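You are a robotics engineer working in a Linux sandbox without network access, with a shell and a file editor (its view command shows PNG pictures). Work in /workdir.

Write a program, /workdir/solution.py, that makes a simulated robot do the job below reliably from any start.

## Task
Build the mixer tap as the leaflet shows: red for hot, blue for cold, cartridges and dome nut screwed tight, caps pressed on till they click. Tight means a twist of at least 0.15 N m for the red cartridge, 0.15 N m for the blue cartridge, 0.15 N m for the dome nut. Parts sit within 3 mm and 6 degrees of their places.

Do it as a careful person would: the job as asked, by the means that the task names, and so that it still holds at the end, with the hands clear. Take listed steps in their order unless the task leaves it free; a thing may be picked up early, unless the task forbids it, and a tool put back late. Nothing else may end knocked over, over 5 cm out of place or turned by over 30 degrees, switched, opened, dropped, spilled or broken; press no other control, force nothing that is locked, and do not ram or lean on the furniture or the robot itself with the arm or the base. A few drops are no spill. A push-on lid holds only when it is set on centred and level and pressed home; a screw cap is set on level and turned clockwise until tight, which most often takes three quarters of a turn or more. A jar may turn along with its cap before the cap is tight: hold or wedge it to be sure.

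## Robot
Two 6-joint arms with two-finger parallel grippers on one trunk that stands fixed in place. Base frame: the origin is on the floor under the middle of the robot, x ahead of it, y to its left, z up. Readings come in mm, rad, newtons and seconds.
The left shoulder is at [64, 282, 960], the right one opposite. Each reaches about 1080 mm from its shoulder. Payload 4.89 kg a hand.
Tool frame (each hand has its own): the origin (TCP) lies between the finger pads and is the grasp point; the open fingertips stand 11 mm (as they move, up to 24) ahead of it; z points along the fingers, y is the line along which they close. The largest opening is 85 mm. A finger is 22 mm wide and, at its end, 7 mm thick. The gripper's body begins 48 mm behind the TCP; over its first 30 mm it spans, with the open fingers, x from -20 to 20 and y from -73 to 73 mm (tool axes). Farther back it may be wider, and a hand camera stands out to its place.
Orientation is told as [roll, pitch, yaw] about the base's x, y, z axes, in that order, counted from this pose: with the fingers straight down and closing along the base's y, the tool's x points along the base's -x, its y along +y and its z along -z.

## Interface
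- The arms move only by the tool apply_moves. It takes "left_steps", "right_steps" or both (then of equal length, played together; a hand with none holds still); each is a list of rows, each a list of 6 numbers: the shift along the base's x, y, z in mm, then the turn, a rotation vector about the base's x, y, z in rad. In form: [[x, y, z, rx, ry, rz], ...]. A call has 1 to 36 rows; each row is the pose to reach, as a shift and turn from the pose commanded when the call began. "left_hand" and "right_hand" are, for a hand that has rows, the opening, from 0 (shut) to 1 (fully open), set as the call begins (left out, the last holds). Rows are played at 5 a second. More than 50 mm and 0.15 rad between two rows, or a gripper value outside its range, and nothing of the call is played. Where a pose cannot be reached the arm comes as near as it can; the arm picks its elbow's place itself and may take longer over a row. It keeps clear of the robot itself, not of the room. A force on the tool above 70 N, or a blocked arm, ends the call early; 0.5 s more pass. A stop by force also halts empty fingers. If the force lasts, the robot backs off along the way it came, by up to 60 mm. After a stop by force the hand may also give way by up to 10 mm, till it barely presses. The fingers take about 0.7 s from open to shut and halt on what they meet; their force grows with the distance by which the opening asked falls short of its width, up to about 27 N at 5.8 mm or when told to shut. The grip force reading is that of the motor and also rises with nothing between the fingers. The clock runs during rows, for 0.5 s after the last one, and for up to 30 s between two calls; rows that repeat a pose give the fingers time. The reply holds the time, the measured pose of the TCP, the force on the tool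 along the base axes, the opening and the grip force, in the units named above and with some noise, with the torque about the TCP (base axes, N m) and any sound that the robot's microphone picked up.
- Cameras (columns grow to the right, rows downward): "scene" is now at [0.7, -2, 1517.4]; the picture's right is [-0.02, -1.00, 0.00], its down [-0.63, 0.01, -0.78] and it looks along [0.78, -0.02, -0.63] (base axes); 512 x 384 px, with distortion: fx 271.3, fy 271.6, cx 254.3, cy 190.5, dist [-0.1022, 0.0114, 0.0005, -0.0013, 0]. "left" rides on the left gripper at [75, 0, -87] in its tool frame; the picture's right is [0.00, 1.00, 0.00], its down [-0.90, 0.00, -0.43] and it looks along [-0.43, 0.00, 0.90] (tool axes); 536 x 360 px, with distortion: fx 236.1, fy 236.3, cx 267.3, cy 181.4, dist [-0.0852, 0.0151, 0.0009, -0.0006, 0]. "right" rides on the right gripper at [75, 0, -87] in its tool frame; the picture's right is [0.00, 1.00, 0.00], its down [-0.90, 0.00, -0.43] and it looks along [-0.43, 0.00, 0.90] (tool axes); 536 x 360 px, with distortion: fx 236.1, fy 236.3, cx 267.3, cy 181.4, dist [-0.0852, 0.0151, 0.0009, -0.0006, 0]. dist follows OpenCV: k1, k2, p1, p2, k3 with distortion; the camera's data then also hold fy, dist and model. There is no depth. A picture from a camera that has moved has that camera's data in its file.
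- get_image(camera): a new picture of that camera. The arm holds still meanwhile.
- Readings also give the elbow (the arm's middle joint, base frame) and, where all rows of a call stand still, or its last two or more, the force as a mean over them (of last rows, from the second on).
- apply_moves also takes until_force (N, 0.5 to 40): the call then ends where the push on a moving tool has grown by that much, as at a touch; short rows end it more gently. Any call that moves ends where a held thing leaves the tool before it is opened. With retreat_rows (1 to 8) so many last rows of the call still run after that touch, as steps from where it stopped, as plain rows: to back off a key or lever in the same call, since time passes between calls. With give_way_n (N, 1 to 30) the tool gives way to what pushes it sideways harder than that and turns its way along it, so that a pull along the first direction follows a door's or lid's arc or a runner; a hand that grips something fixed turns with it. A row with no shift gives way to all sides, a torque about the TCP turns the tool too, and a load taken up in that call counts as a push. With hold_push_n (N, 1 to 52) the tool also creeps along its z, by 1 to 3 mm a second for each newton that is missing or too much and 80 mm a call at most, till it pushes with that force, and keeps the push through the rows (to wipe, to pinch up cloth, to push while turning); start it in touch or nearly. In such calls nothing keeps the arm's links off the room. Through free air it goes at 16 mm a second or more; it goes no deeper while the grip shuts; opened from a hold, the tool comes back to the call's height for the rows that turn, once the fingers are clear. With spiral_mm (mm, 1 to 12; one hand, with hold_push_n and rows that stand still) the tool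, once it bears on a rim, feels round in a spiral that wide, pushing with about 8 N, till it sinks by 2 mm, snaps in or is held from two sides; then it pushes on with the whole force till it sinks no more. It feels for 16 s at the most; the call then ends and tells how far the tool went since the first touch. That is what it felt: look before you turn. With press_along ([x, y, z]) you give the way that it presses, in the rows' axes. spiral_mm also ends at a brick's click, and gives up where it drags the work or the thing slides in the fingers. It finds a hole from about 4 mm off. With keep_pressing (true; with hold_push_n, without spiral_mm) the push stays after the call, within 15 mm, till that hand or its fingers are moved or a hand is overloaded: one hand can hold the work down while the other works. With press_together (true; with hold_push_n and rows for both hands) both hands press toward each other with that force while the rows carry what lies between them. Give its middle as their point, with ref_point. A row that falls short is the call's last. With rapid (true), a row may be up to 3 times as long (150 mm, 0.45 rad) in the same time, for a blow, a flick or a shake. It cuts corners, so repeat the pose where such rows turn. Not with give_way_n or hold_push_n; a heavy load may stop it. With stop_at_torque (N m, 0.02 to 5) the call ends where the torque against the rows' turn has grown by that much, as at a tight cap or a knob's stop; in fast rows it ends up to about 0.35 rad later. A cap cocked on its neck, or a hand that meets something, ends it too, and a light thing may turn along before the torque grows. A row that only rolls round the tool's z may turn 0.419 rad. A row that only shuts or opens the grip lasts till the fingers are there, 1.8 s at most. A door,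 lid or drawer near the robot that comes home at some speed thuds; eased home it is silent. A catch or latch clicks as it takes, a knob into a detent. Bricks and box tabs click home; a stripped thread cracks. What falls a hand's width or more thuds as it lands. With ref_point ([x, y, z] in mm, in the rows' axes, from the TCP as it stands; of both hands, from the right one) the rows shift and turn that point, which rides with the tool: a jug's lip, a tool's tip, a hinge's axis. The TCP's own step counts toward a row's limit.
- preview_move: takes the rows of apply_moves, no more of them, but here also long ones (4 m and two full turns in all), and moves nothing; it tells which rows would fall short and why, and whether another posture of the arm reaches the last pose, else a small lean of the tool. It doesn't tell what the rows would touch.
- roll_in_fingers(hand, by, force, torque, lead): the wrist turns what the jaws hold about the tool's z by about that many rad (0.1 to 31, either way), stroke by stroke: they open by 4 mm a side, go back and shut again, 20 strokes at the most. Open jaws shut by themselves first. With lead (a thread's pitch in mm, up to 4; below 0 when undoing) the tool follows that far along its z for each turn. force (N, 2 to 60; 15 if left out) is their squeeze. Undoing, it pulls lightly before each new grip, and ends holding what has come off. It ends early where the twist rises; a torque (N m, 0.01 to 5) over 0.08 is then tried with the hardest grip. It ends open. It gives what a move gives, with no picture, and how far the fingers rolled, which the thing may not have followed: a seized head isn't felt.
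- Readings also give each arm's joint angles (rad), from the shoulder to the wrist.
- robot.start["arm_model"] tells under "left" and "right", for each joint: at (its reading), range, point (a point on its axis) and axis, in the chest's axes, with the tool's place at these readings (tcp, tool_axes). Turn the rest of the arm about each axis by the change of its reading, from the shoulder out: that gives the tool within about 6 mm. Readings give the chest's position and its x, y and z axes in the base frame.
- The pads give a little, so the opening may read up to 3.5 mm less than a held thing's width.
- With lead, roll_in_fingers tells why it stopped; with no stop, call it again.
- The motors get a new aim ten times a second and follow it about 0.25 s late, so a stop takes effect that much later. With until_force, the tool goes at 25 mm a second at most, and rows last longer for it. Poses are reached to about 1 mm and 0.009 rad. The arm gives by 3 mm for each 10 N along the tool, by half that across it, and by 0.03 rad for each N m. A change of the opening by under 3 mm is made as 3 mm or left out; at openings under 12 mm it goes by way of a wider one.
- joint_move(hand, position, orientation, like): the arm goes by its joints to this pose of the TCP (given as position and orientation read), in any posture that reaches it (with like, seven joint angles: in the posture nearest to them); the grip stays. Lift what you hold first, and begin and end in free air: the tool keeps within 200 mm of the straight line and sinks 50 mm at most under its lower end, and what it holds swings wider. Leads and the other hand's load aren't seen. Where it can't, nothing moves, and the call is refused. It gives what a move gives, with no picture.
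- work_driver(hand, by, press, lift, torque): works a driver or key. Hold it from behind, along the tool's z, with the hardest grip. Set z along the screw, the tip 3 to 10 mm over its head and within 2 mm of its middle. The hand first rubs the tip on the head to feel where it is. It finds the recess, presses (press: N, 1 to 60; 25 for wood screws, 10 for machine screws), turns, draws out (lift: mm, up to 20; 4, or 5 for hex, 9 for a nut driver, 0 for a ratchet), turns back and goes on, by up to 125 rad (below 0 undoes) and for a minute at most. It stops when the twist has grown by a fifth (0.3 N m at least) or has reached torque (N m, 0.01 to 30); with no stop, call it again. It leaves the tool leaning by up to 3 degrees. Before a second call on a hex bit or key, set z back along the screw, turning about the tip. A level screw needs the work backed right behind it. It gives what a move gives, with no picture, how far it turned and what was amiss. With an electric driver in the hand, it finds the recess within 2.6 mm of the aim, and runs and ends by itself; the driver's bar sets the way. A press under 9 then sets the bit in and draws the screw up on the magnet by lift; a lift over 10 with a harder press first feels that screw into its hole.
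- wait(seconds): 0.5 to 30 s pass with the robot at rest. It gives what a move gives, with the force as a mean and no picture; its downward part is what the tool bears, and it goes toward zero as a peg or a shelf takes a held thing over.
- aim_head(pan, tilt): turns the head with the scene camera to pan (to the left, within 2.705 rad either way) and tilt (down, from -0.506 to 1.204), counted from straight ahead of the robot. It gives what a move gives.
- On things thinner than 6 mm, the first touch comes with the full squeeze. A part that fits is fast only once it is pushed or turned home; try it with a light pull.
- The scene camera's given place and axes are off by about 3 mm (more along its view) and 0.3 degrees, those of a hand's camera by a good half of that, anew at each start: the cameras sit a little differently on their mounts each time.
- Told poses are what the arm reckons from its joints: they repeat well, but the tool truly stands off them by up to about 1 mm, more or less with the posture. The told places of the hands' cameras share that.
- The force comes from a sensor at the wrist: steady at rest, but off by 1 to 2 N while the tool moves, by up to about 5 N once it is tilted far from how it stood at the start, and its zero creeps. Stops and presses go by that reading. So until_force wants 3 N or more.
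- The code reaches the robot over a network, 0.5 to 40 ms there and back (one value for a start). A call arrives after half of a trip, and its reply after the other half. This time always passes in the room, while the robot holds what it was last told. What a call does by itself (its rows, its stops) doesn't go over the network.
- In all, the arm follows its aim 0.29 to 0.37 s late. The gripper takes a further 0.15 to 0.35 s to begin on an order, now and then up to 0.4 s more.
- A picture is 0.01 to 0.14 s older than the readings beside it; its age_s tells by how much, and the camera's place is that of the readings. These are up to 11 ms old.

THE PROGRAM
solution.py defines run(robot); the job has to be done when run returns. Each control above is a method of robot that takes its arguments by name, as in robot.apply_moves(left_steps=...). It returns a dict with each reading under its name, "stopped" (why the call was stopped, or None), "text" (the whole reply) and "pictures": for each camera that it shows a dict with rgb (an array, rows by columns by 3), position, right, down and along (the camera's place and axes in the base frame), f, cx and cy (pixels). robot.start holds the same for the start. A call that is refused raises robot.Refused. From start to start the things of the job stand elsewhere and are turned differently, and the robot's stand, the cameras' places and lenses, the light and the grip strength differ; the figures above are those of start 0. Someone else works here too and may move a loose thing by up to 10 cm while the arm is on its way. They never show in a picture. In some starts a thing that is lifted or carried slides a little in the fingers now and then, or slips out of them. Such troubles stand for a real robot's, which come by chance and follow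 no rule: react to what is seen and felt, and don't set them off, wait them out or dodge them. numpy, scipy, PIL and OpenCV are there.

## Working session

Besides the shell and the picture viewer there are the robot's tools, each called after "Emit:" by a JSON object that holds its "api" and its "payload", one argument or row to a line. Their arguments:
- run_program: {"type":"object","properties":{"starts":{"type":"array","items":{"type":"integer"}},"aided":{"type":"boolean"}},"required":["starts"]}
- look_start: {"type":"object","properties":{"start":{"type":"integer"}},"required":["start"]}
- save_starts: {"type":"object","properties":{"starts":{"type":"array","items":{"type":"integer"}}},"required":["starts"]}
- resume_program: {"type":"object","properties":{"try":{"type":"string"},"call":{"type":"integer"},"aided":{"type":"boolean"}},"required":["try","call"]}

Start 0 reads:
t: 0.0
left_position: [562.4, 300.2, 1141.0]
left_orientation: [0.0, 0.002, 0.0]
left_ft_force: [0.0, 0.0, 0.0]
left_wrist_torque: [0.0, 0.0, 0.0]
left_grip_width: 85.3
left_grip_force: 0.0
left_joint angles: [-0.028, 0.016, 0.0, 1.56, 1.574, 1.571, -0.028]
left_elbow: [67.0, 413.0, 1384.9]
right_position: [599.5, -276.6, 1161.5]
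right_orientation: [0.0, 0.0, 0.0]
right_ft_force: [0.0, 0.0, 0.0]
right_wrist_torque: [0.0, 0.0, 0.0]
right_grip_width: 85.3
right_grip_force: 0.2
right_joint angles: [0.017, 0.119, 0.0, 1.396, 1.517, 1.571, 0.017]
right_elbow: [110.0, -412.1, 1381.9]
chest position: [0.0, -0.0, 960.0]
chest axes: [[1.0, -0.0004, 0.0], [0.0004, 1.0, 0.0], [0.0, 0.0, 1.0]]
head pan, tilt: [-0.023, 0.675]
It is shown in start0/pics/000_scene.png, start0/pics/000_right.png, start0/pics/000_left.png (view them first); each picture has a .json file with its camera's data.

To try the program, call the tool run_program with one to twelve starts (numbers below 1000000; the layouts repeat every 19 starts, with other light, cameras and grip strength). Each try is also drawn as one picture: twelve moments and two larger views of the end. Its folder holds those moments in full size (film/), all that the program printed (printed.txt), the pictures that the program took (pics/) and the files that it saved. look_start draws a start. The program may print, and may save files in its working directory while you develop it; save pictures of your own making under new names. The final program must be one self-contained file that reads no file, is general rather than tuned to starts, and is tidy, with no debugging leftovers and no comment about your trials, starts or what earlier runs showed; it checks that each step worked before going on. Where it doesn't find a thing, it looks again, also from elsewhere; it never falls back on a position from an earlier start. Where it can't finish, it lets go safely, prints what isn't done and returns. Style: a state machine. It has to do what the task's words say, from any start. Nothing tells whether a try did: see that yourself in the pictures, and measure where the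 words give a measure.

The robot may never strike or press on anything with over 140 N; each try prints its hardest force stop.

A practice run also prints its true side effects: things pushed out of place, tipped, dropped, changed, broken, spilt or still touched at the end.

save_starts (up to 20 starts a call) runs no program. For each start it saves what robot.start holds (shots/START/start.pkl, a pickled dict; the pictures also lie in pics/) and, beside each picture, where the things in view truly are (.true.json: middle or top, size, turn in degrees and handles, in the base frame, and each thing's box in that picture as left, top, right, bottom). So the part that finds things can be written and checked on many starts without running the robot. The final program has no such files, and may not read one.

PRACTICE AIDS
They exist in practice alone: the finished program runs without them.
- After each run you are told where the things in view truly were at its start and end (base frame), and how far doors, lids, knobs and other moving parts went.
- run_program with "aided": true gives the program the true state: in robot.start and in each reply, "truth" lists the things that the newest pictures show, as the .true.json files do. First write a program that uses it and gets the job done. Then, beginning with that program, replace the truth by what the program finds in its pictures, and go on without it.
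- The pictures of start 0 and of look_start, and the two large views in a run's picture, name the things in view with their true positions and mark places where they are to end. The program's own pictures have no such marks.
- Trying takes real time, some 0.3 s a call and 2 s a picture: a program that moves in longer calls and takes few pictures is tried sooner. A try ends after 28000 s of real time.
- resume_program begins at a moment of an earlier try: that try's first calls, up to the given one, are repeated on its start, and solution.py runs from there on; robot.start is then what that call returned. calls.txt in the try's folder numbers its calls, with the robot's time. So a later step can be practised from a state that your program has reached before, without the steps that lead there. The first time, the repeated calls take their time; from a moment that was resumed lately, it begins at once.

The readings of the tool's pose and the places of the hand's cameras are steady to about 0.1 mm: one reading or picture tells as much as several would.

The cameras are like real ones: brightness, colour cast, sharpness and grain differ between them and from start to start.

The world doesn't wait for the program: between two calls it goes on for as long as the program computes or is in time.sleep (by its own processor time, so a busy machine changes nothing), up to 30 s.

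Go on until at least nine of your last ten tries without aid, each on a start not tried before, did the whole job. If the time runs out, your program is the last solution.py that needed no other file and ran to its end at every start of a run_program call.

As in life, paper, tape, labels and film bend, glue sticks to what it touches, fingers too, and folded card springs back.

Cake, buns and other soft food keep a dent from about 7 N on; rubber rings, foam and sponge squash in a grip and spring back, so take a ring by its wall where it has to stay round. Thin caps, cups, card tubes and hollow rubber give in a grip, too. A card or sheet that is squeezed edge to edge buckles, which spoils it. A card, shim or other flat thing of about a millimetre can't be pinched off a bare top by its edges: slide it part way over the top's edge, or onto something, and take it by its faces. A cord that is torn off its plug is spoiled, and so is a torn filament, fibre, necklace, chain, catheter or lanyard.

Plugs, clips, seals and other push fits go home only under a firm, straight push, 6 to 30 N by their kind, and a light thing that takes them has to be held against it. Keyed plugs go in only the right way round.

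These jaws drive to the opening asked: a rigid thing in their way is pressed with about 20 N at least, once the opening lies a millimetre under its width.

```bash
cd /workdir; ls -laR . | head -50; cat start0/pics/*.json; nproc; python3 -V; pip list 2>/dev/null
```

```text
.:
total 16
drwxr-xr-x  4 agent agent 4096 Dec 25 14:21 .
drwxr-xr-x 22 root  root  4096 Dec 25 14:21 ..
drwxr-xr-x  2 agent agent 4096 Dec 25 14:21 pics
drwxr-xr-x  3 agent agent 4096 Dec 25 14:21 start0

./pics:
total 8
drwxr-xr-x 2 agent agent 4096 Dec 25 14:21 .
drwxr-xr-x 4 agent agent 4096 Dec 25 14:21 ..

./start0:
total 12
drwxr-xr-x 3 agent agent 4096 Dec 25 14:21 .
drwxr-xr-x 4 agent agent 4096 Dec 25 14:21 ..
drwxr-xr-x 2 agent agent 4096 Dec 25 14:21 pics

./start0/pics:
total 836
drwxr-xr-x 2 agent agent   4096 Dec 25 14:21 .
drwxr-xr-x 3 agent agent   4096 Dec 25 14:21 ..
-rw-r--r-- 1 agent agent    271 Jan  1  1970 000_left.json
-rw-r--r-- 1 agent agent 248600 Jan  1  1970 000_left.png
-rw-r--r-- 1 agent agent    273 Jan  1  1970 000_right.json
-rw-r--r-- 1 agent agent 276576 Jan  1  1970 000_right.png
-rw-r--r-- 1 agent agent    273 Jan  1  1970 000_scene.json
-rw-r--r-- 1 agent agent 304304 Jan  1  1970 000_scene.png
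{"position": [488.2, 300.1, 1227.3], "right": [-0.0, 1.0, -0.0005], "down": [0.9031, 0.0001, 0.4294], "along": [0.4294, -0.0004, -0.9031], "f": 236.1, "cx": 267.3, "cy": 181.4, "fy": 236.3, "dist": [-0.0852, 0.0151, 0.0009, -0.0006, 0], "model": "radial", "age_s": 0.029}{"position": [523.3, -275.9, 1248.7], "right": [0.0001, 1.0, -0.0004], "down": [0.9024, 0.0001, 0.4309], "along": [0.4309, -0.0004, -0.9024], "f": 236.1, "cx": 267.3, "cy": 181.4, "fy": 236.3, "dist": [-0.0852, 0.0151, 0.0009, -0.0006, 0], "model": "radial", "age_s": 0.03}{"position": [0.7, -2.0, 1517.4], "right": [-0.0236, -0.9997, 0.0], "down": [-0.6257, 0.0148, -0.7799], "along": [0.7797, -0.0184, -0.6259], "f": 271.3, "cx": 254.3, "cy": 190.5, "fy": 271.6, "dist": [-0.1022, 0.0114, 0.0005, -0.0013, 0], "model": "radial", "age_s": 0.033}2
Python 3.13.15
```

View /workdir/start0/pics/000_scene.png

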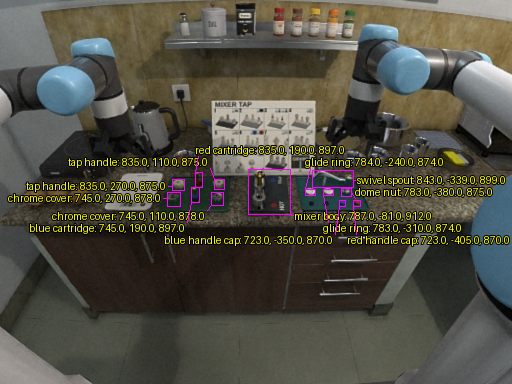

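View /workdir/start0/pics/000_right.png

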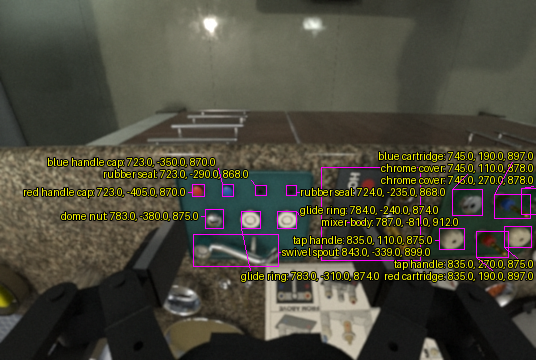

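View /workdir/start0/pics/000_left.png

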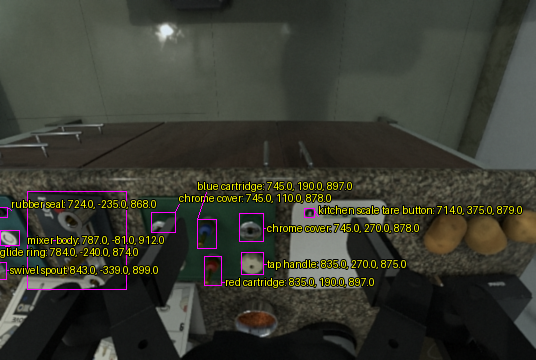

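Emit:
{"api": "save_starts", "payload": {
  "starts": [0,1,2,3,4,5,6,7,8,9,10,11,12,13,14,15,16,17,18]
}}

```text
shots/0: start.pkl, pics/000_scene.true.json, pics/000_right.true.json, pics/000_left.true.json
shots/1: start.pkl, pics/000_scene.true.json, pics/000_right.true.json, pics/000_left.true.json
shots/2: start.pkl, pics/000_scene.true.json, pics/000_right.true.json, pics/000_left.true.json
shots/3: start.pkl, pics/000_scene.true.json, pics/000_right.true.json, pics/000_left.true.json
shots/4: start.pkl, pics/000_scene.true.json, pics/000_right.true.json, pics/000_left.true.json
shots/5: start.pkl, pics/000_scene.true.json, pics/000_right.true.json, pics/000_left.true.json
shots/6: start.pkl, pics/000_scene.true.json, pics/000_right.true.json, pics/000_left.true.json
shots/7: start.pkl, pics/000_scene.true.json, pics/000_right.true.json, pics/000_left.true.json
shots/8: start.pkl, pics/000_scene.true.json, pics/000_right.true.json, pics/000_left.true.json
shots/9: start.pkl, pics/000_scene.true.json, pics/000_right.true.json, pics/000_left.true.json
shots/10: start.pkl, pics/000_scene.true.json, pics/000_right.true.json, pics/000_left.true.json
shots/11: start.pkl, pics/000_scene.true.json, pics/000_right.true.json, pics/000_left.true.json
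shots/12: start.pkl, pics/000_scene.true.json, pics/000_right.true.json, pics/000_left.true.json
shots/13: start.pkl, pics/000_scene.true.json, pics/000_right.true.json, pics/000_left.true.json
shots/14: start.pkl, pics/000_scene.true.json, pics/000_right.true.json, pics/000_left.true.json
shots/15: start.pkl, pics/000_scene.true.json, pics/000_right.true.json, pics/000_left.true.json
shots/16: start.pkl, pics/000_scene.true.json, pics/000_right.true.json, pics/000_left.true.json
shots/17: start.pkl, pics/000_scene.true.json, pics/000_right.true.json, pics/000_left.true.json
shots/18: start.pkl, pics/000_scene.true.json, pics/000_right.true.json, pics/000_left.true.json
```

```bash
cd /workdir; ls -R shots | head -40; cat shots/0/pics/000_scene.true.json; python3 -c "
import numpy, scipy, cv2, PIL
print(numpy.__version__, scipy.__version__, cv2.__version__, PIL.__version__)"; free -g
```

```text
shots:
0
1
10
11
12
13
14
15
16
17
18
2
3
4
5
6
7
8
9

shots/0:
pics
start.pkl

shots/0/pics:
000_left.json
000_left.png
000_left.true.json
000_right.json
000_right.png
000_right.true.json
000_scene.json
000_scene.png
000_scene.true.json

shots/1:
pics
start.pkl

{"time_s": 0.0, "things": [{"name": "mixer body", "centre": [787.0, -81.0, 912.0], "size": [210.0, 150.0, 105.0], "yaw": -3.0, "tilt": 0, "foot_top_z": [860.0, 965.0], "box": [248, 169, 290, 214]}, {"name": "rubber seal", "centre": [724.0, -235.0, 868.0], "size": [19.0, 19.0, 8.0], "yaw": 180.0, "tilt": 0, "foot_top_z": [864.0, 872.0]}, {"name": "chrome cover", "centre": [745.0, 270.0, 878.0], "size": [44.0, 44.0, 28.0], "yaw": 180.0, "tilt": 0, "foot_top_z": [864.0, 892.0], "box": [167, 192, 180, 206]}, {"name": "tap handle", "centre": [835.0, 270.0, 875.0], "size": [46.0, 46.0, 22.0], "yaw": 180.0, "tilt": 0, "foot_top_z":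 [864.0, 886.0], "box": [172, 179, 184, 190]}, {"name": "glide ring", "centre": [784.0, -240.0, 874.0], "size": [35.0, 35.0, 5.0], "yaw": 180.0, "tilt": 0, "foot_top_z": [872.0, 877.0], "box": [305, 189, 315, 195]}, {"name": "rubber seal", "centre": [723.0, -290.0, 868.0], "size": [19.0, 19.0, 8.0], "yaw": 180.0, "tilt": 0, "foot_top_z": [864.0, 872.0]}, {"name": "chrome cover", "centre": [745.0, 110.0, 878.0], "size": [44.0, 44.0, 28.0], "yaw": 180.0, "tilt": 0, "foot_top_z": [864.0, 892.0], "box": [211, 192, 223, 205]}, {"name": "tap handle", "centre": [835.0, 110.0, 875.0], "size": [46.0, 46.0, 22.0], "yaw": 180.0, "tilt": 0, "foot_top_z": [864.0, 886.0], "box": [214, 179, 224, 189]}, {"name": "glide ring", "centre": [783.0, -310.0, 874.0], "size": [35.0, 35.0, 5.0], "yaw": 180.0, "tilt": 0, "foot_top_z": [872.0, 877.0], "box": [323, 189, 333, 195]}, {"name": "swivel spout", "centre": [843.0, -339.0, 899.0], "size": [35.0, 167.0, 70.0], "yaw": 180.0, "tilt": 0, "foot_top_z": [863.0, 934.0], "box": [312, 170, 353, 187]}, {"name": "red cartridge", "centre": [835.0, 190.0, 897.0], "size": [26.0, 30.0, 65.0], "yaw": 180.0, "tilt": 0, "foot_top_z": [864.0, 929.0], "box": [195, 172, 202, 187]}, {"name": "red handle cap", "centre": [723.0, -405.0, 870.0], "size": [19.0, 19.0, 13.0], "yaw": 180.0, "tilt": 0, "foot_top_z": [864.0, 877.0], "box": [353, 200, 360, 206]}, {"name": "blue cartridge", "centre": [745.0, 190.0, 897.0], "size": [26.0, 30.0, 65.0], "yaw": 180.0, "tilt": 0, "foot_top_z": [864.0, 929.0], "box": [191, 187, 199, 202]}, {"name": "blue handle cap", "centre": [723.0, -350.0, 870.0], "size": [19.0, 19.0, 13.0], "yaw": 180.0, "tilt": 0, "foot_top_z": [864.0, 877.0], "box": [339, 200, 345, 206]}, {"name": "dome nut", "centre": [783.0, -380.0, 875.0], "size": [33.0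, 33.0, 22.0], "yaw": 180.0, "tilt": 0, "foot_top_z": [864.0, 886.0], "box": [341, 188, 351, 196]}, {"name": "kitchen scale tare button", "centre": [714.0, 375.0, 879.0], "handles": [[714.0, 375.0, 881.0]], "moves": "slides", "axis": [0.0, 0.0, -1.0], "now": -0.0, "shut_open": [0.0, 2.0]}]}2.3.5 1.16.1 4.12.0 12.3.0
               total        used        free      shared  buff/cache   available
Mem:               3           0           3           0           0           3
Swap:              0           0           0
```

```bash
cd /workdir; cat > sum.py <<'E'
import json,pickle
for s in range(19):
    d={}
    print('---',s)
    seen=[]
    for c in ['scene','left','right']:
        for t in json.load(open(f'shots/{s}/pics/000_{c}.true.json'))['things']:
            k=(t['name'],tuple(t['centre']))
            if k in seen: continue
            seen.append(k)
            if s<4 or t['name'] in('mixer body','swivel spout','red cartridge','blue cartridge','red handle cap'):
                print(t['name'],t['centre'],t.get('size'),t.get('yaw'),t.get('foot_top_z'))
    st=pickle.load(open(f'shots/{s}/start.pkl','rb'))
    print(len(seen), st['left_position'],st['right_position'],st['chest position'])
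print(st.keys())
print({k:v for k,v in st.items() if k!='pictures'})
print(st['pictures']['left'].keys())
E
python3 sum.py
```

```text
--- 0
mixer body [787.0, -81.0, 912.0] [210.0, 150.0, 105.0] -3.0 [860.0, 965.0]
rubber seal [724.0, -235.0, 868.0] [19.0, 19.0, 8.0] 180.0 [864.0, 872.0]
chrome cover [745.0, 270.0, 878.0] [44.0, 44.0, 28.0] 180.0 [864.0, 892.0]
tap handle [835.0, 270.0, 875.0] [46.0, 46.0, 22.0] 180.0 [864.0, 886.0]
glide ring [784.0, -240.0, 874.0] [35.0, 35.0, 5.0] 180.0 [872.0, 877.0]
rubber seal [723.0, -290.0, 868.0] [19.0, 19.0, 8.0] 180.0 [864.0, 872.0]
chrome cover [745.0, 110.0, 878.0] [44.0, 44.0, 28.0] 180.0 [864.0, 892.0]
tap handle [835.0, 110.0, 875.0] [46.0, 46.0, 22.0] 180.0 [864.0, 886.0]
glide ring [783.0, -310.0, 874.0] [35.0, 35.0, 5.0] 180.0 [872.0, 877.0]
swivel spout [843.0, -339.0, 899.0] [35.0, 167.0, 70.0] 180.0 [863.0, 934.0]
red cartridge [835.0, 190.0, 897.0] [26.0, 30.0, 65.0] 180.0 [864.0, 929.0]
red handle cap [723.0, -405.0, 870.0] [19.0, 19.0, 13.0] 180.0 [864.0, 877.0]
blue cartridge [745.0, 190.0, 897.0] [26.0, 30.0, 65.0] 180.0 [864.0, 929.0]
blue handle cap [723.0, -350.0, 870.0] [19.0, 19.0, 13.0] 180.0 [864.0, 877.0]
dome nut [783.0, -380.0, 875.0] [33.0, 33.0, 22.0] 180.0 [864.0, 886.0]
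kitchen scale tare button [714.0, 375.0, 879.0] None None None
16 [562.4, 300.2, 1141.0] [599.5, -276.6, 1161.5] [0.0, -0.0, 960.0]
--- 1
mixer body [756.0, -18.0, 912.0] [210.0, 150.0, 105.0] -95.0 [860.0, 965.0]
rubber seal [675.0, -195.0, 868.0] [19.0, 19.0, 8.0] 180.0 [864.0, 872.0]
chrome cover [695.0, 320.0, 878.0] [44.0, 44.0, 28.0] -180.0 [864.0, 892.0]
tap handle [785.0, 320.0, 875.0] [46.0, 46.0, 22.0] -180.0 [864.0, 886.0]
glide ring [735.0, -200.0, 874.0] [35.0, 35.0, 5.0] -180.0 [872.0, 877.0]
rubber seal [675.0, -250.0, 868.0] [19.0, 19.0, 8.0] 180.0 [864.0, 872.0]
chrome cover [695.0, 160.0, 878.0] [44.0, 44.0, 28.0] -180.0 [864.0, 892.0]
tap handle [785.0, 160.0, 875.0] [46.0, 46.0, 22.0] -180.0 [864.0, 886.0]
glide ring [735.0, -270.0, 874.0] [35.0, 35.0, 5.0] -180.0 [872.0, 877.0]
swivel spout [795.0, -299.0, 899.0] [35.0, 167.0, 70.0] 180.0 [863.0, 934.0]
red cartridge [785.0, 240.0, 897.0] [26.0, 30.0, 65.0] 180.0 [864.0, 929.0]
red handle cap [675.0, -365.0, 870.0] [19.0, 19.0, 13.0] -180.0 [864.0, 877.0]
blue cartridge [695.0, 240.0, 897.0] [26.0, 30.0, 65.0] 180.0 [864.0, 929.0]
blue handle cap [675.0, -310.0, 870.0] [19.0, 19.0, 13.0] 180.0 [864.0, 877.0]
dome nut [735.0, -340.0, 875.0] [33.0, 33.0, 22.0] -180.0 [864.0, 886.0]
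kitchen scale tare button [664.0, 425.0, 879.0] None None None
16 [499.7, 254.8, 1144.6] [458.5, -122.2, 1183.2] [-0.1, 0.1, 959.9]
--- 2
mixer body [676.0, -74.0, 912.0] [210.0, 150.0, 105.0] -175.0 [860.0, 965.0]
rubber seal [616.0, -236.0, 868.0] [19.0, 19.0, 8.0] 179.0 [864.0, 872.0]
chrome cover [637.0, 281.0, 878.0] [44.0, 44.0, 28.0] -180.0 [864.0, 892.0]
tap handle [727.0, 282.0, 875.0] [46.0, 46.0, 22.0] -180.0 [864.0, 886.0]
glide ring [675.0, -243.0, 874.0] [35.0, 35.0, 5.0] 179.0 [872.0, 877.0]
rubber seal [614.0, -291.0, 868.0] [19.0, 19.0, 8.0] 179.0 [864.0, 872.0]
chrome cover [638.0, 121.0, 878.0] [44.0, 44.0, 28.0] -180.0 [864.0, 892.0]
tap handle [728.0, 122.0, 875.0] [46.0, 46.0, 22.0] -180.0 [864.0, 886.0]
glide ring [674.0, -313.0, 874.0] [35.0, 35.0, 5.0] 179.0 [872.0, 877.0]
swivel spout [733.0, -343.0, 899.0] [35.0, 167.0, 70.0] 179.0 [863.0, 934.0]
red cartridge [727.0, 202.0, 897.0] [26.0, 30.0, 65.0] -180.0 [864.0, 929.0]
red handle cap [611.0, -406.0, 870.0] [19.0, 19.0, 13.0] 179.0 [864.0, 877.0]
blue cartridge [637.0, 201.0, 897.0] [26.0, 30.0, 65.0] -180.0 [864.0, 929.0]
blue handle cap [613.0, -351.0, 870.0] [19.0, 19.0, 13.0] 179.0 [864.0, 877.0]
dome nut [672.0, -383.0, 875.0] [33.0, 33.0, 22.0] 179.0 [864.0, 886.0]
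green tray [682.0, 201.0, 866.0] [250.0, 205.0, 12.0] -90.0 [860.0, 872.0]
16 [522.7, 203.1, 1207.2] [512.4, -227.9, 1192.3] [-0.1, -0.1, 960.0]
--- 3
mixer body [756.0, 78.0, 912.0] [210.0, 150.0, 105.0] -88.0 [860.0, 965.0]
rubber seal [673.0, -98.0, 868.0] [19.0, 19.0, 8.0] 178.0 [864.0, 872.0]
chrome cover [688.0, 411.0, 878.0] [44.0, 44.0, 28.0] -179.0 [864.0, 892.0]
tap handle [778.0, 414.0, 875.0] [46.0, 46.0, 22.0] -179.0 [864.0, 886.0]
glide ring [733.0, -105.0, 874.0] [35.0, 35.0, 5.0] 178.0 [872.0, 877.0]
rubber seal [671.0, -153.0, 868.0] [19.0, 19.0, 8.0] 178.0 [864.0, 872.0]
chrome cover [692.0, 252.0, 878.0] [44.0, 44.0, 28.0] -179.0 [864.0, 892.0]
tap handle [782.0, 254.0, 875.0] [46.0, 46.0, 22.0] -179.0 [864.0, 886.0]
glide ring [730.0, -175.0, 874.0] [35.0, 35.0, 5.0] 178.0 [872.0, 877.0]
swivel spout [789.0, -207.0, 899.0] [35.0, 167.0, 70.0] 178.0 [863.0, 934.0]
red cartridge [780.0, 334.0, 897.0] [26.0, 30.0, 65.0] -179.0 [864.0, 929.0]
red handle cap [666.0, -268.0, 870.0] [19.0, 19.0, 13.0] 178.0 [864.0, 877.0]
blue cartridge [690.0, 332.0, 897.0] [26.0, 30.0, 65.0] -179.0 [864.0, 929.0]
blue handle cap [668.0, -213.0, 870.0] [19.0, 19.0, 13.0] 178.0 [864.0, 877.0]
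dome nut [727.0, -245.0, 875.0] [33.0, 33.0, 22.0] 178.0 [864.0, 886.0]
teal tray [735.0, -186.0, 881.0] [250.0, 205.0, 42.0] -92.0 [860.0, 902.0]
16 [572.5, 323.7, 1190.1] [542.6, -141.7, 1146.5] [0.0, -0.0, 960.0]
--- 4
mixer body [751.0, -113.0, 912.0] [210.0, 150.0, 105.0] -92.0 [860.0, 965.0]
swivel spout [787.0, -416.0, 899.0] [35.0, 167.0, 70.0] 178.0 [863.0, 934.0]
red cartridge [785.0, 140.0, 897.0] [26.0, 30.0, 65.0] 180.0 [864.0, 929.0]
red handle cap [665.0, -478.0, 870.0] [19.0, 19.0, 13.0] 178.0 [864.0, 877.0]
blue cartridge [695.0, 140.0, 897.0] [26.0, 30.0, 65.0] 180.0 [864.0, 929.0]
16 [541.0, 147.0, 1148.5] [443.5, -167.7, 1210.9] [-0.1, 0.0, 960.0]
--- 5
mixer body [722.0, -67.0, 912.0] [210.0, 150.0, 105.0] -88.0 [860.0, 965.0]
swivel spout [788.0, -360.0, 899.0] [35.0, 167.0, 70.0] -179.0 [863.0, 934.0]
red cartridge [785.0, 190.0, 897.0] [26.0, 30.0, 65.0] 180.0 [864.0, 929.0]
red handle cap [669.0, -428.0, 870.0] [19.0, 19.0, 13.0] -179.0 [864.0, 877.0]
blue cartridge [695.0, 190.0, 897.0] [26.0, 30.0, 65.0] 180.0 [864.0, 929.0]
16 [552.2, 310.2, 1133.8] [591.4, -266.3, 1149.3] [0.0, -0.1, 960.0]
--- 6
mixer body [752.0, -9.0, 912.0] [210.0, 150.0, 105.0] -89.0 [860.0, 965.0]
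swivel spout [795.0, -300.0, 899.0] [35.0, 167.0, 70.0] 180.0 [863.0, 934.0]
red cartridge [774.0, 242.0, 897.0] [26.0, 30.0, 65.0] 179.0 [864.0, 929.0]
red handle cap [674.0, -365.0, 870.0] [19.0, 19.0, 13.0] 180.0 [864.0, 877.0]
blue cartridge [684.0, 244.0, 897.0] [26.0, 30.0, 65.0] 179.0 [864.0, 929.0]
16 [476.9, 294.3, 1184.5] [539.3, -151.4, 1147.5] [-0.1, 0.1, 960.2]
--- 7
mixer body [656.0, -205.0, 912.0] [210.0, 150.0, 105.0] 2.0 [860.0, 965.0]
swivel spout [745.0, -449.0, 899.0] [35.0, 167.0, 70.0] 180.0 [863.0, 934.0]
red cartridge [735.0, 90.0, 897.0] [26.0, 30.0, 65.0] 180.0 [864.0, 929.0]
red handle cap [625.0, -515.0, 870.0] [19.0, 19.0, 13.0] 180.0 [864.0, 877.0]
blue cartridge [645.0, 90.0, 897.0] [26.0, 30.0, 65.0] 180.0 [864.0, 929.0]
16 [468.2, 76.8, 1164.2] [505.4, -242.1, 1158.2] [-0.0, -0.0, 959.9]
--- 8
mixer body [657.0, 3.0, 912.0] [210.0, 150.0, 105.0] -2.0 [860.0, 965.0]
swivel spout [738.0, -274.0, 899.0] [35.0, 167.0, 70.0] 179.0 [863.0, 934.0]
red cartridge [723.0, 273.0, 897.0] [26.0, 30.0, 65.0] -179.0 [864.0, 929.0]
red handle cap [617.0, -339.0, 870.0] [19.0, 19.0, 13.0] 179.0 [864.0, 877.0]
blue cartridge [633.0, 271.0, 897.0] [26.0, 30.0, 65.0] -179.0 [864.0, 929.0]
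16 [575.5, 287.5, 1118.9] [458.0, -124.1, 1175.3] [0.0, -0.1, 960.0]
--- 9
mixer body [707.0, 18.0, 912.0] [210.0, 150.0, 105.0] -88.0 [860.0, 965.0]
swivel spout [743.0, -253.0, 899.0] [35.0, 167.0, 70.0] 179.0 [863.0, 934.0]
red cartridge [723.0, 285.0, 897.0] [26.0, 30.0, 65.0] 179.0 [864.0, 929.0]
red handle cap [622.0, -318.0, 870.0] [19.0, 19.0, 13.0] 179.0 [864.0, 877.0]
blue cartridge [633.0, 286.0, 897.0] [26.0, 30.0, 65.0] 179.0 [864.0, 929.0]
16 [530.1, 390.0, 1212.4] [543.4, -136.1, 1112.3] [0.1, 0.0, 959.9]
--- 10
mixer body [743.0, -14.0, 912.0] [210.0, 150.0, 105.0] -88.0 [860.0, 965.0]
swivel spout [795.0, -299.0, 899.0] [35.0, 167.0, 70.0] 180.0 [863.0, 934.0]
red cartridge [785.0, 240.0, 897.0] [26.0, 30.0, 65.0] 180.0 [864.0, 929.0]
red handle cap [675.0, -365.0, 870.0] [19.0, 19.0, 13.0] 180.0 [864.0, 877.0]
blue cartridge [695.0, 240.0, 897.0] [26.0, 30.0, 65.0] 180.0 [864.0, 929.0]
16 [535.9, 304.9, 1201.3] [462.6, -104.5, 1200.3] [0.2, -0.0, 960.0]
--- 11
mixer body [666.0, -15.0, 912.0] [210.0, 150.0, 105.0] -84.0 [860.0, 965.0]
swivel spout [732.0, -333.0, 899.0] [35.0, 167.0, 70.0] 180.0 [863.0, 934.0]
red cartridge [735.0, 240.0, 897.0] [26.0, 30.0, 65.0] 180.0 [864.0, 929.0]
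red handle cap [611.0, -398.0, 870.0] [19.0, 19.0, 13.0] 180.0 [864.0, 877.0]
blue cartridge [645.0, 240.0, 897.0] [26.0, 30.0, 65.0] 180.0 [864.0, 929.0]
16 [508.5, 235.9, 1166.4] [546.7, -120.1, 1111.0] [0.0, -0.2, 959.9]
--- 12
mixer body [720.0, -66.0, 912.0] [210.0, 150.0, 105.0] -93.0 [860.0, 965.0]
swivel spout [795.0, -349.0, 899.0] [35.0, 167.0, 70.0] 180.0 [863.0, 934.0]
red cartridge [785.0, 190.0, 897.0] [26.0, 30.0, 65.0] 180.0 [864.0, 929.0]
red handle cap [675.0, -415.0, 870.0] [19.0, 19.0, 13.0] -180.0 [864.0, 877.0]
blue cartridge [695.0, 190.0, 897.0] [26.0, 30.0, 65.0] 180.0 [864.0, 929.0]
16 [521.7, 205.0, 1167.3] [531.5, -177.8, 1151.7] [0.0, -0.1, 960.1]
--- 13
mixer body [812.0, -28.0, 912.0] [210.0, 150.0, 105.0] -93.0 [860.0, 965.0]
swivel spout [845.0, -299.0, 899.0] [35.0, 167.0, 70.0] 180.0 [863.0, 934.0]
red cartridge [822.0, 226.0, 897.0] [26.0, 30.0, 65.0] 180.0 [864.0, 929.0]
red handle cap [725.0, -365.0, 870.0] [19.0, 19.0, 13.0] 180.0 [864.0, 877.0]
blue cartridge [732.0, 226.0, 897.0] [26.0, 30.0, 65.0] 180.0 [864.0, 929.0]
16 [628.7, 346.6, 1137.0] [521.4, -205.6, 1189.3] [0.2, 0.0, 960.0]
--- 14
mixer body [798.0, 35.0, 912.0] [210.0, 150.0, 105.0] -92.0 [860.0, 965.0]
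swivel spout [844.0, -242.0, 899.0] [35.0, 167.0, 70.0] 180.0 [863.0, 934.0]
red cartridge [835.0, 290.0, 897.0] [26.0, 30.0, 65.0] 180.0 [864.0, 929.0]
red handle cap [724.0, -308.0, 870.0] [19.0, 19.0, 13.0] 180.0 [864.0, 877.0]
blue cartridge [745.0, 290.0, 897.0] [26.0, 30.0, 65.0] 180.0 [864.0, 929.0]
16 [643.2, 316.9, 1128.8] [549.7, -111.1, 1112.9] [-0.1, -0.1, 960.0]
--- 15
mixer body [734.0, -41.0, 912.0] [210.0, 150.0, 105.0] 175.0 [860.0, 965.0]
swivel spout [791.0, -326.0, 899.0] [35.0, 167.0, 70.0] 179.0 [863.0, 934.0]
red cartridge [772.0, 232.0, 897.0] [26.0, 30.0, 65.0] -180.0 [864.0, 929.0]
red handle cap [670.0, -390.0, 870.0] [19.0, 19.0, 13.0] 179.0 [864.0, 877.0]
blue cartridge [682.0, 232.0, 897.0] [26.0, 30.0, 65.0] -180.0 [864.0, 929.0]
16 [518.1, 212.1, 1201.7] [530.0, -182.8, 1191.5] [-0.1, -0.1, 960.1]
--- 16
mixer body [784.0, -61.0, 912.0] [210.0, 150.0, 105.0] -93.0 [860.0, 965.0]
swivel spout [842.0, -382.0, 899.0] [35.0, 167.0, 70.0] 179.0 [863.0, 934.0]
red cartridge [830.0, 192.0, 897.0] [26.0, 30.0, 65.0] 177.0 [864.0, 929.0]
red handle cap [721.0, -445.0, 870.0] [19.0, 19.0, 13.0] 179.0 [864.0, 877.0]
blue cartridge [740.0, 197.0, 897.0] [26.0, 30.0, 65.0] 177.0 [864.0, 929.0]
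16 [489.6, 272.8, 1204.5] [583.7, -288.2, 1174.2] [-0.0, -0.0, 959.9]
--- 17
mixer body [751.0, -122.0, 912.0] [210.0, 150.0, 105.0] -96.0 [860.0, 965.0]
swivel spout [795.0, -399.0, 899.0] [35.0, 167.0, 70.0] 180.0 [863.0, 934.0]
red cartridge [779.0, 148.0, 897.0] [26.0, 30.0, 65.0] -179.0 [864.0, 929.0]
red handle cap [675.0, -465.0, 870.0] [19.0, 19.0, 13.0] 180.0 [864.0, 877.0]
blue cartridge [689.0, 147.0, 897.0] [26.0, 30.0, 65.0] -179.0 [864.0, 929.0]
16 [547.5, 242.6, 1187.3] [541.8, -281.5, 1205.9] [-0.1, 0.0, 959.9]
--- 18
mixer body [812.0, -16.0, 912.0] [210.0, 150.0, 105.0] -93.0 [860.0, 965.0]
swivel spout [837.0, -299.0, 899.0] [35.0, 167.0, 70.0] 179.0 [863.0, 934.0]
red cartridge [835.0, 240.0, 897.0] [26.0, 30.0, 65.0] 180.0 [864.0, 929.0]
red handle cap [716.0, -362.0, 870.0] [19.0, 19.0, 13.0] 179.0 [864.0, 877.0]
blue cartridge [745.0, 240.0, 897.0] [26.0, 30.0, 65.0] 180.0 [864.0, 929.0]
16 [506.3, 239.5, 1146.4] [588.5, -251.2, 1155.8] [-0.1, 0.1, 960.1]
dict_keys(['stopped', 'text', 't', 'left_position', 'left_orientation', 'left_ft_force', 'left_wrist_torque', 'left_grip_width', 'left_grip_force', 'left_joint angles', 'left_elbow', 'right_position', 'right_orientation', 'right_ft_force', 'right_wrist_torque', 'right_grip_width', 'right_grip_force', 'right_joint angles', 'right_elbow', 'chest position', 'chest axes', 'head pan, tilt', 'pictures', 'arm_model'])
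{'stopped': None, 'text': 't: 0.0\nleft_position: [506.3, 239.5, 1146.4]\nleft_orientation: [0.0, 0.0, 0.0]\nleft_ft_force: [0.0, 0.0, 0.0]\nleft_wrist_torque: [0.0, 0.0, 0.0]\nleft_grip_width: 85.2\nleft_grip_force: 0.1\nleft_joint angles: [0.101, -0.07, 0.0, 1.628, 1.559, 1.571, 0.103]\nleft_elbow: [29.9, 415.9, 1384.1]\nright_position: [588.5, -251.2, 1155.8]\nright_orientation: [0.0, 0.0, -0.002]\nright_ft_force: [0.0, 0.0, 0.0]\nright_wrist_torque: [0.0, 0.0, 0.0]\nright_grip_width: 85.2\nright_grip_force: 0.0\nright_joint angles: [0.066, 0.11, 0.0, 1.421, 1.531, 1.571, 0.066]\nright_elbow: [106.1, -409.9, 1382.2]\nchest position: [-0.1, 0.1, 960.1]\nchest axes: [[1.0, -0.0004, 0.0], [0.0004, 1.0, 0.0], [0.0, 0.0, 1.0]]\nhead pan, tilt: [-0.035, 0.482]', 't': 0.0, 'left_position': [506.3, 239.5, 1146.4], 'left_orientation': [0.0, 0.0, 0.0], 'left_ft_force': [0.0, 0.0, 0.0], 'left_wrist_torque': [0.0, 0.0, 0.0], 'left_grip_width': 85.2, 'left_grip_force': 0.1, 'left_joint angles': [0.101, -0.07, 0.0, 1.628, 1.559, 1.571, 0.103], 'left_elbow': [29.9, 415.9, 1384.1], 'right_position': [588.5, -251.2, 1155.8], 'right_orientation': [0.0, 0.0, -0.002], 'right_ft_force': [0.0, 0.0, 0.0], 'right_wrist_torque': [0.0, 0.0, 0.0], 'right_grip_width': 85.2, 'right_grip_force': 0.0, 'right_joint angles': [0.066, 0.11, 0.0, 1.421, 1.531, 1.571, 0.066], 'right_elbow': [106.1, -409.9, 1382.2], 'chest position': [-0.1, 0.1, 960.1], 'chest axes': [[1.0, -0.0004, 0.0], [0.0004, 1.0, 0.0], [0.0, 0.0, 1.0]], 'head pan, tilt': [-0.035, 0.482], 'arm_model': {'left': {'at': [0.10175, -0.06964, 0.0, 1.62857, 1.55875, 1.5708, 0.10245], 'range': [[-2.96706, 2.96706], [-1.65806, 1.95477], [0.0, 0.0], [0.03491, 2.86234], [-1.15192, 4.76475], [-2.96706, 2.96706], [-3.05433, 3.05433]], 'point': [[60.0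, 420.0, 0.0], [46.0, 282.7, 0.0], [46.0, 282.7, 0.0], [29.8, 416.0, 424.0], [419.8, 376.2, 428.6], [406.9, 249.9, 428.6], [506.4, 239.7, 328.6]], 'axis': [[0.0, 0.0, -1.0], [0.1016, 0.9948, 0.0], [0.0, 0.0, 0.0], [0.1016, 0.9948, 0.0], [-0.1016, -0.9948, 0.0], [0.9948, -0.1016, -0.0001], [0.0001, 0.0, 1.0]], 'slides': [False, False, False, False, False, False, False], 'tcp': [506.3, 239.7, 186.6], 'tool_axes': [[-1.0, -0.0007, 0.0001], [-0.0007, 1.0, 0.0], [-0.0001, 0.0, -1.0]]}, 'right': {'at': [0.06562, 0.11065, 0.0, 1.42052, 1.53083, 1.5708, 0.06615], 'range': [[-2.96706, 2.96706], [-1.65806, 1.95477], [0.0, 0.0], [0.03491, 2.86234], [-1.15192, 4.76475], [-2.96706, 2.96706], [-3.05433, 3.05433]], 'point': [[60.0, -420.0, 0.0], [51.0, -282.3, 0.0], [51.0, -282.3, 0.0], [106.4, -409.9, 422.4], [497.2, -384.3, 437.9], [488.9, -257.5, 437.9], [588.6, -251.0, 337.9]], 'axis': [[0.0, 0.0, 1.0], [-0.0656, 0.9978, 0.0], [0.0, 0.0, 0.0], [-0.0656, 0.9978, 0.0], [0.0656, -0.9978, 0.0], [-0.9978, -0.0656, 0.0004], [-0.0004, 0.0, -1.0]], 'slides': [False, False, False, False, False, False, False], 'tcp': [588.6, -251.0, 195.8], 'tool_axes': [[-1.0, 0.0006, 0.0004], [0.0006, 1.0, 0.0], [-0.0004, 0.0, -1.0]]}}}
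dict_keys(['position', 'right', 'down', 'along', 'f', 'cx', 'cy', 'fy', 'dist', 'model', 'age_s', 'rgb'])
```

```bash
cd /workdir; python3 -c "
from PIL import Image
im=Image.open('shots/0/pics/000_scene.png').crop((150,90,380,230)).resize((1380,840),Image.LANCZOS); im.save('/tmp/a.png')
W=Image.new('RGB',(512*4,240*5))
for s in range(19):
    W.paste(Image.open(f'shots/{s}/pics/000_scene.png').crop((0,60,512,300)),((s%4)*512,(s//4)*240))
W.save('/tmp/b.png')
"
```

```text
(no output)
```

View /tmp/a.png

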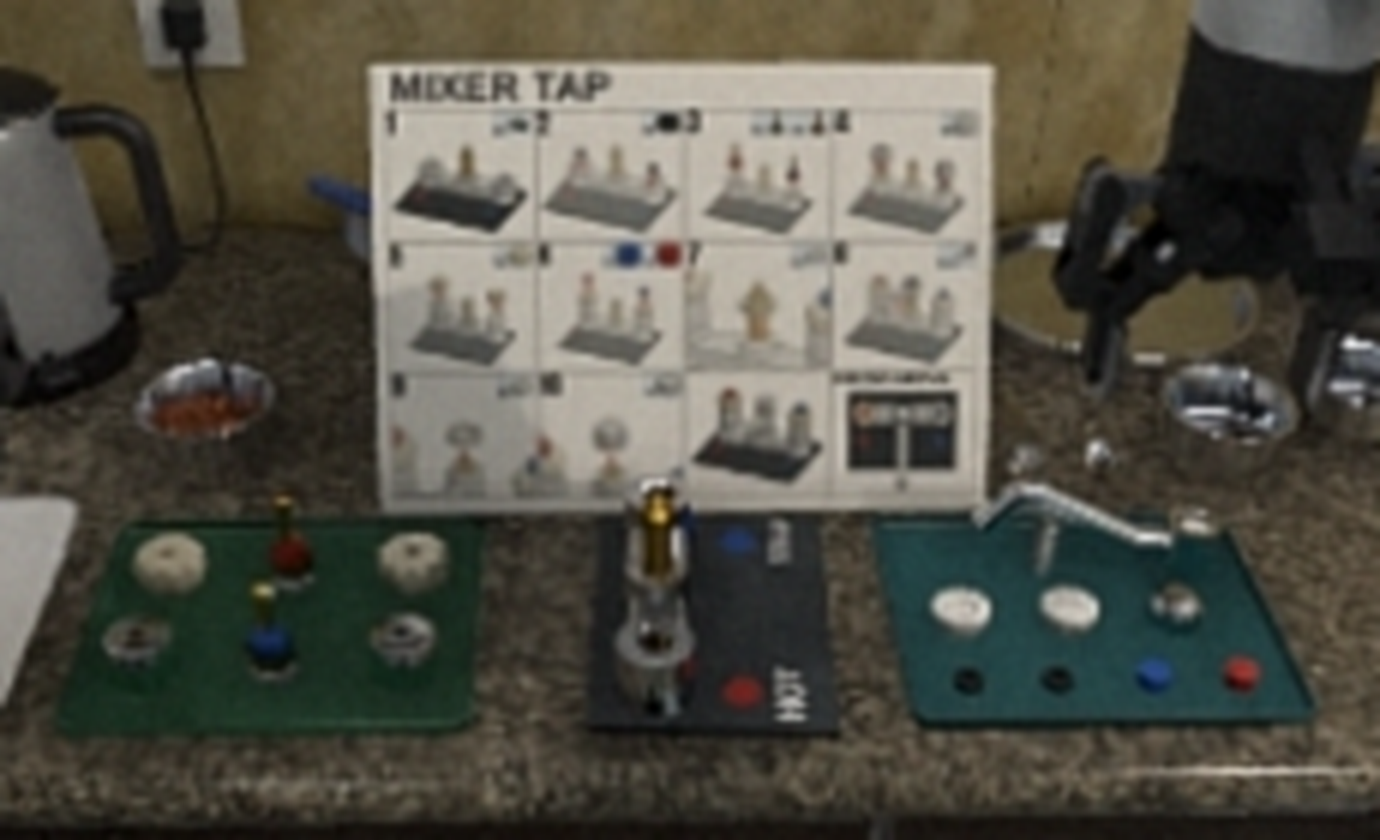

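View /tmp/b.png

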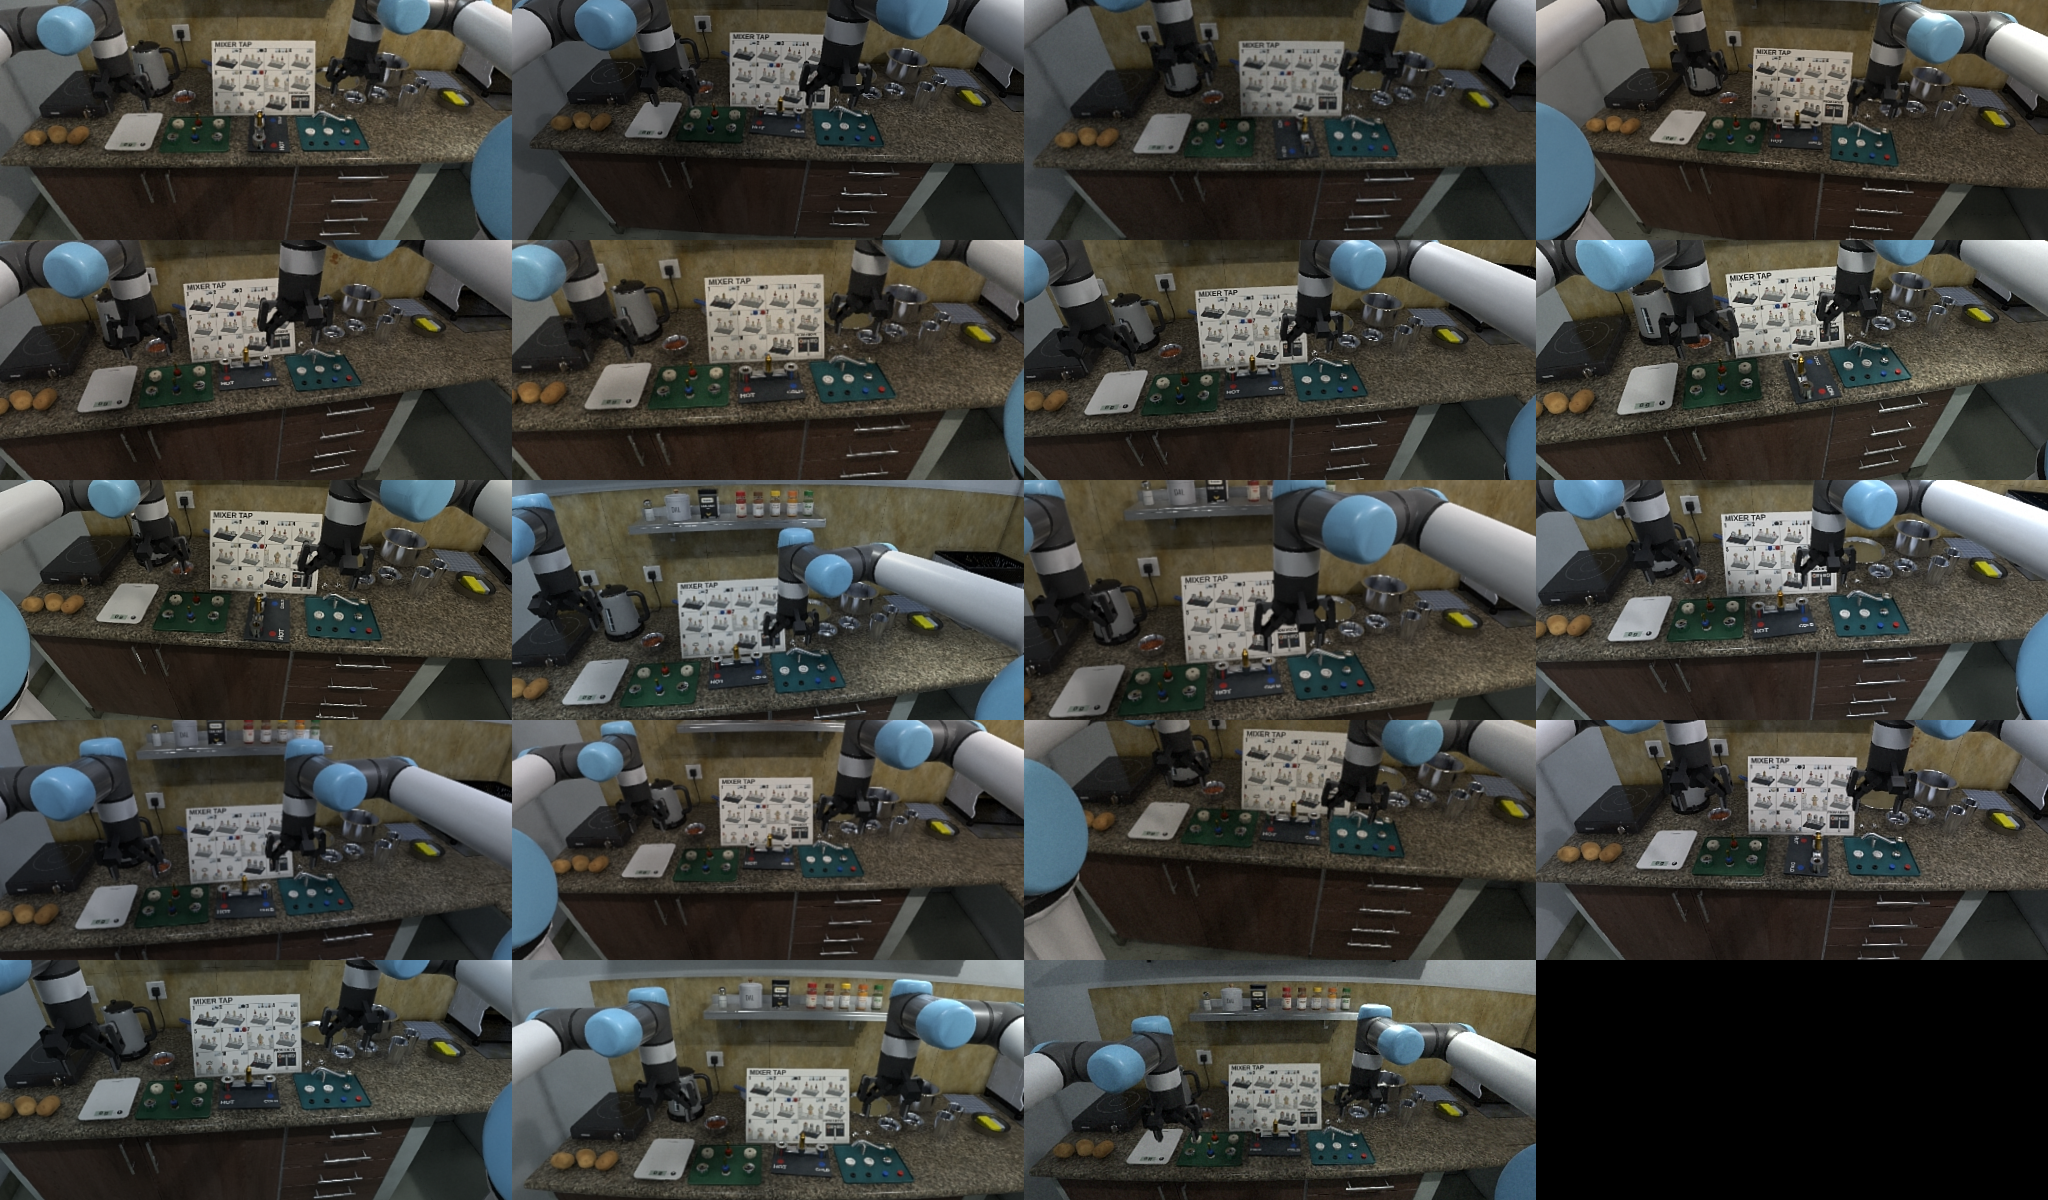

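```bash
cd /workdir; cat > geo.py <<'E'
import numpy as np, cv2, json, pickle
def cam_from_json(p):
    return json.load(open(p))
def K(c): return np.array([[c['f'],0,c['cx']],[0,c.get('fy',c['f']),c['cy']],[0,0,1.]])
def Rc(c): return np.array([c['right'],c['down'],c['along']],float)
def proj(c,P):
    P=np.asarray(P,float); q=(P-np.array(c['position']))@Rc(c).T
    x=q[...,0]/q[...,2]; y=q[...,1]/q[...,2]; k1,k2,p1,p2,k3=c['dist']; r2=x*x+y*y
    g=1+k1*r2+k2*r2*r2+k3*r2**3
    xd=x*g+2*p1*x*y+p2*(r2+2*x*x); yd=y*g+p1*(r2+2*y*y)+2*p2*x*y
    return np.stack([c['f']*xd+c['cx'],c['fy']*yd+c['cy']],-1)
def ray(c,uv):
    uv=np.asarray(uv,float).reshape(-1,1,2)
    n=cv2.undistortPointsIter(uv,K(c),np.array(c['dist'],float),None,None,(3,50,1e-8)).reshape(-1,2)
    d=np.c_[n,np.ones(len(n))]@Rc(c)
    return d
def onz(c,uv,z):
    d=ray(c,uv); p=np.array(c['position']); return p+d*((z-p[2])/d[:,2])[:,None]
E
python3 -c "
from geo import *
c=cam_from_json('shots/0/pics/000_scene.json')
print(onz(c,[[213.5,175],[315,175]],860))
for z in (1050,1100,1150): print(onz(c,[[211,100.5],[316,100.5]],z))
"
cat > solution.py <<'E'
import numpy as np, json
from scipy.spatial.transform import Rotation as Rot
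def go(robot,st,hand,pos,rpy,**kw):
    p=np.array(st[hand+'_position']); R0=Rot.from_euler('xyz',st[hand+'_orientation'])
    d=np.array(pos,float)-p; rv=(Rot.from_euler('xyz',rpy)*R0.inv()).as_rotvec()
    n=int(max(2,np.ceil(np.linalg.norm(d)/30),np.ceil(np.linalg.norm(rv)/0.12)))
    rows=[list(map(float,np.r_[d,rv]*(i+1)/n)) for i in range(n)]
    rows+= [rows[-1]]
    r=robot.apply_moves(**{hand+'_steps':rows},**kw)
    print(r['text'], list(r['pictures'].keys()))
    return r
def run(robot):
    st=robot.start
    print(json.dumps(st.get('truth')))
    st=go(robot,st,'left',[600,350,1141],[0,0,0])
    st=go(robot,st,'right',[740,-80,1100],[0,-0.7,0])
    r=robot.get_image(camera='right'); print(r['text'])
    for y in (-170,-60,50):
        for z in (1090,1030):
            st=go(robot,st,'right',[860,y,z],[0,-0.7,0])
            robot.get_image(camera='right')
E
```

```text
[[ 927.01562983  146.61873632  860.        ]
 [ 917.43591154 -278.45917106  860.        ]]
[[1277.66318102  175.63395228 1050.        ]
 [1270.41032207 -330.68546221 1050.        ]]
[[1141.06035892  156.63160394 1100.        ]
 [1134.58337277 -295.52441576 1100.        ]]
[[1004.45753682  137.6292556  1150.        ]
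 [ 998.75642346 -260.36336931 1150.        ]]
```

```bash
cd /workdir; python3 - <<'E'
s=open('solution.py').read()
i=s.index("    for y in (-170")
s=s[:i]+'''    for k,s in enumerate((300,210,125)):
        for y in ((-170,40) if k%2==0 else (40,-170)):
            p=np.array([920,0,860])+s*np.array([0.53,0,0.85])+60*np.array([-0.85,0,0.53]); p[1]=y
            st=go(robot,st,'right',p,[0,-0.6,0])
            robot.get_image(camera='right')
    st=go(robot,st,'right',[800,-170,1080],[0,0,0])
    for p in ([800,-81,1010],[850,-81,1010],[780,-330,980],[850,-330,980]):
        st=go(robot,st,'right',p,[0,0,0])
        robot.get_image(camera='right')
    for p in ([800,190,1010],[800,190,980],[860,190,980]):
        st=go(robot,st,'left',p,[0,0,0])
        robot.get_image(camera='left')
'''
open('solution.py','w').write(s)
E
```

```text
(no output)
```

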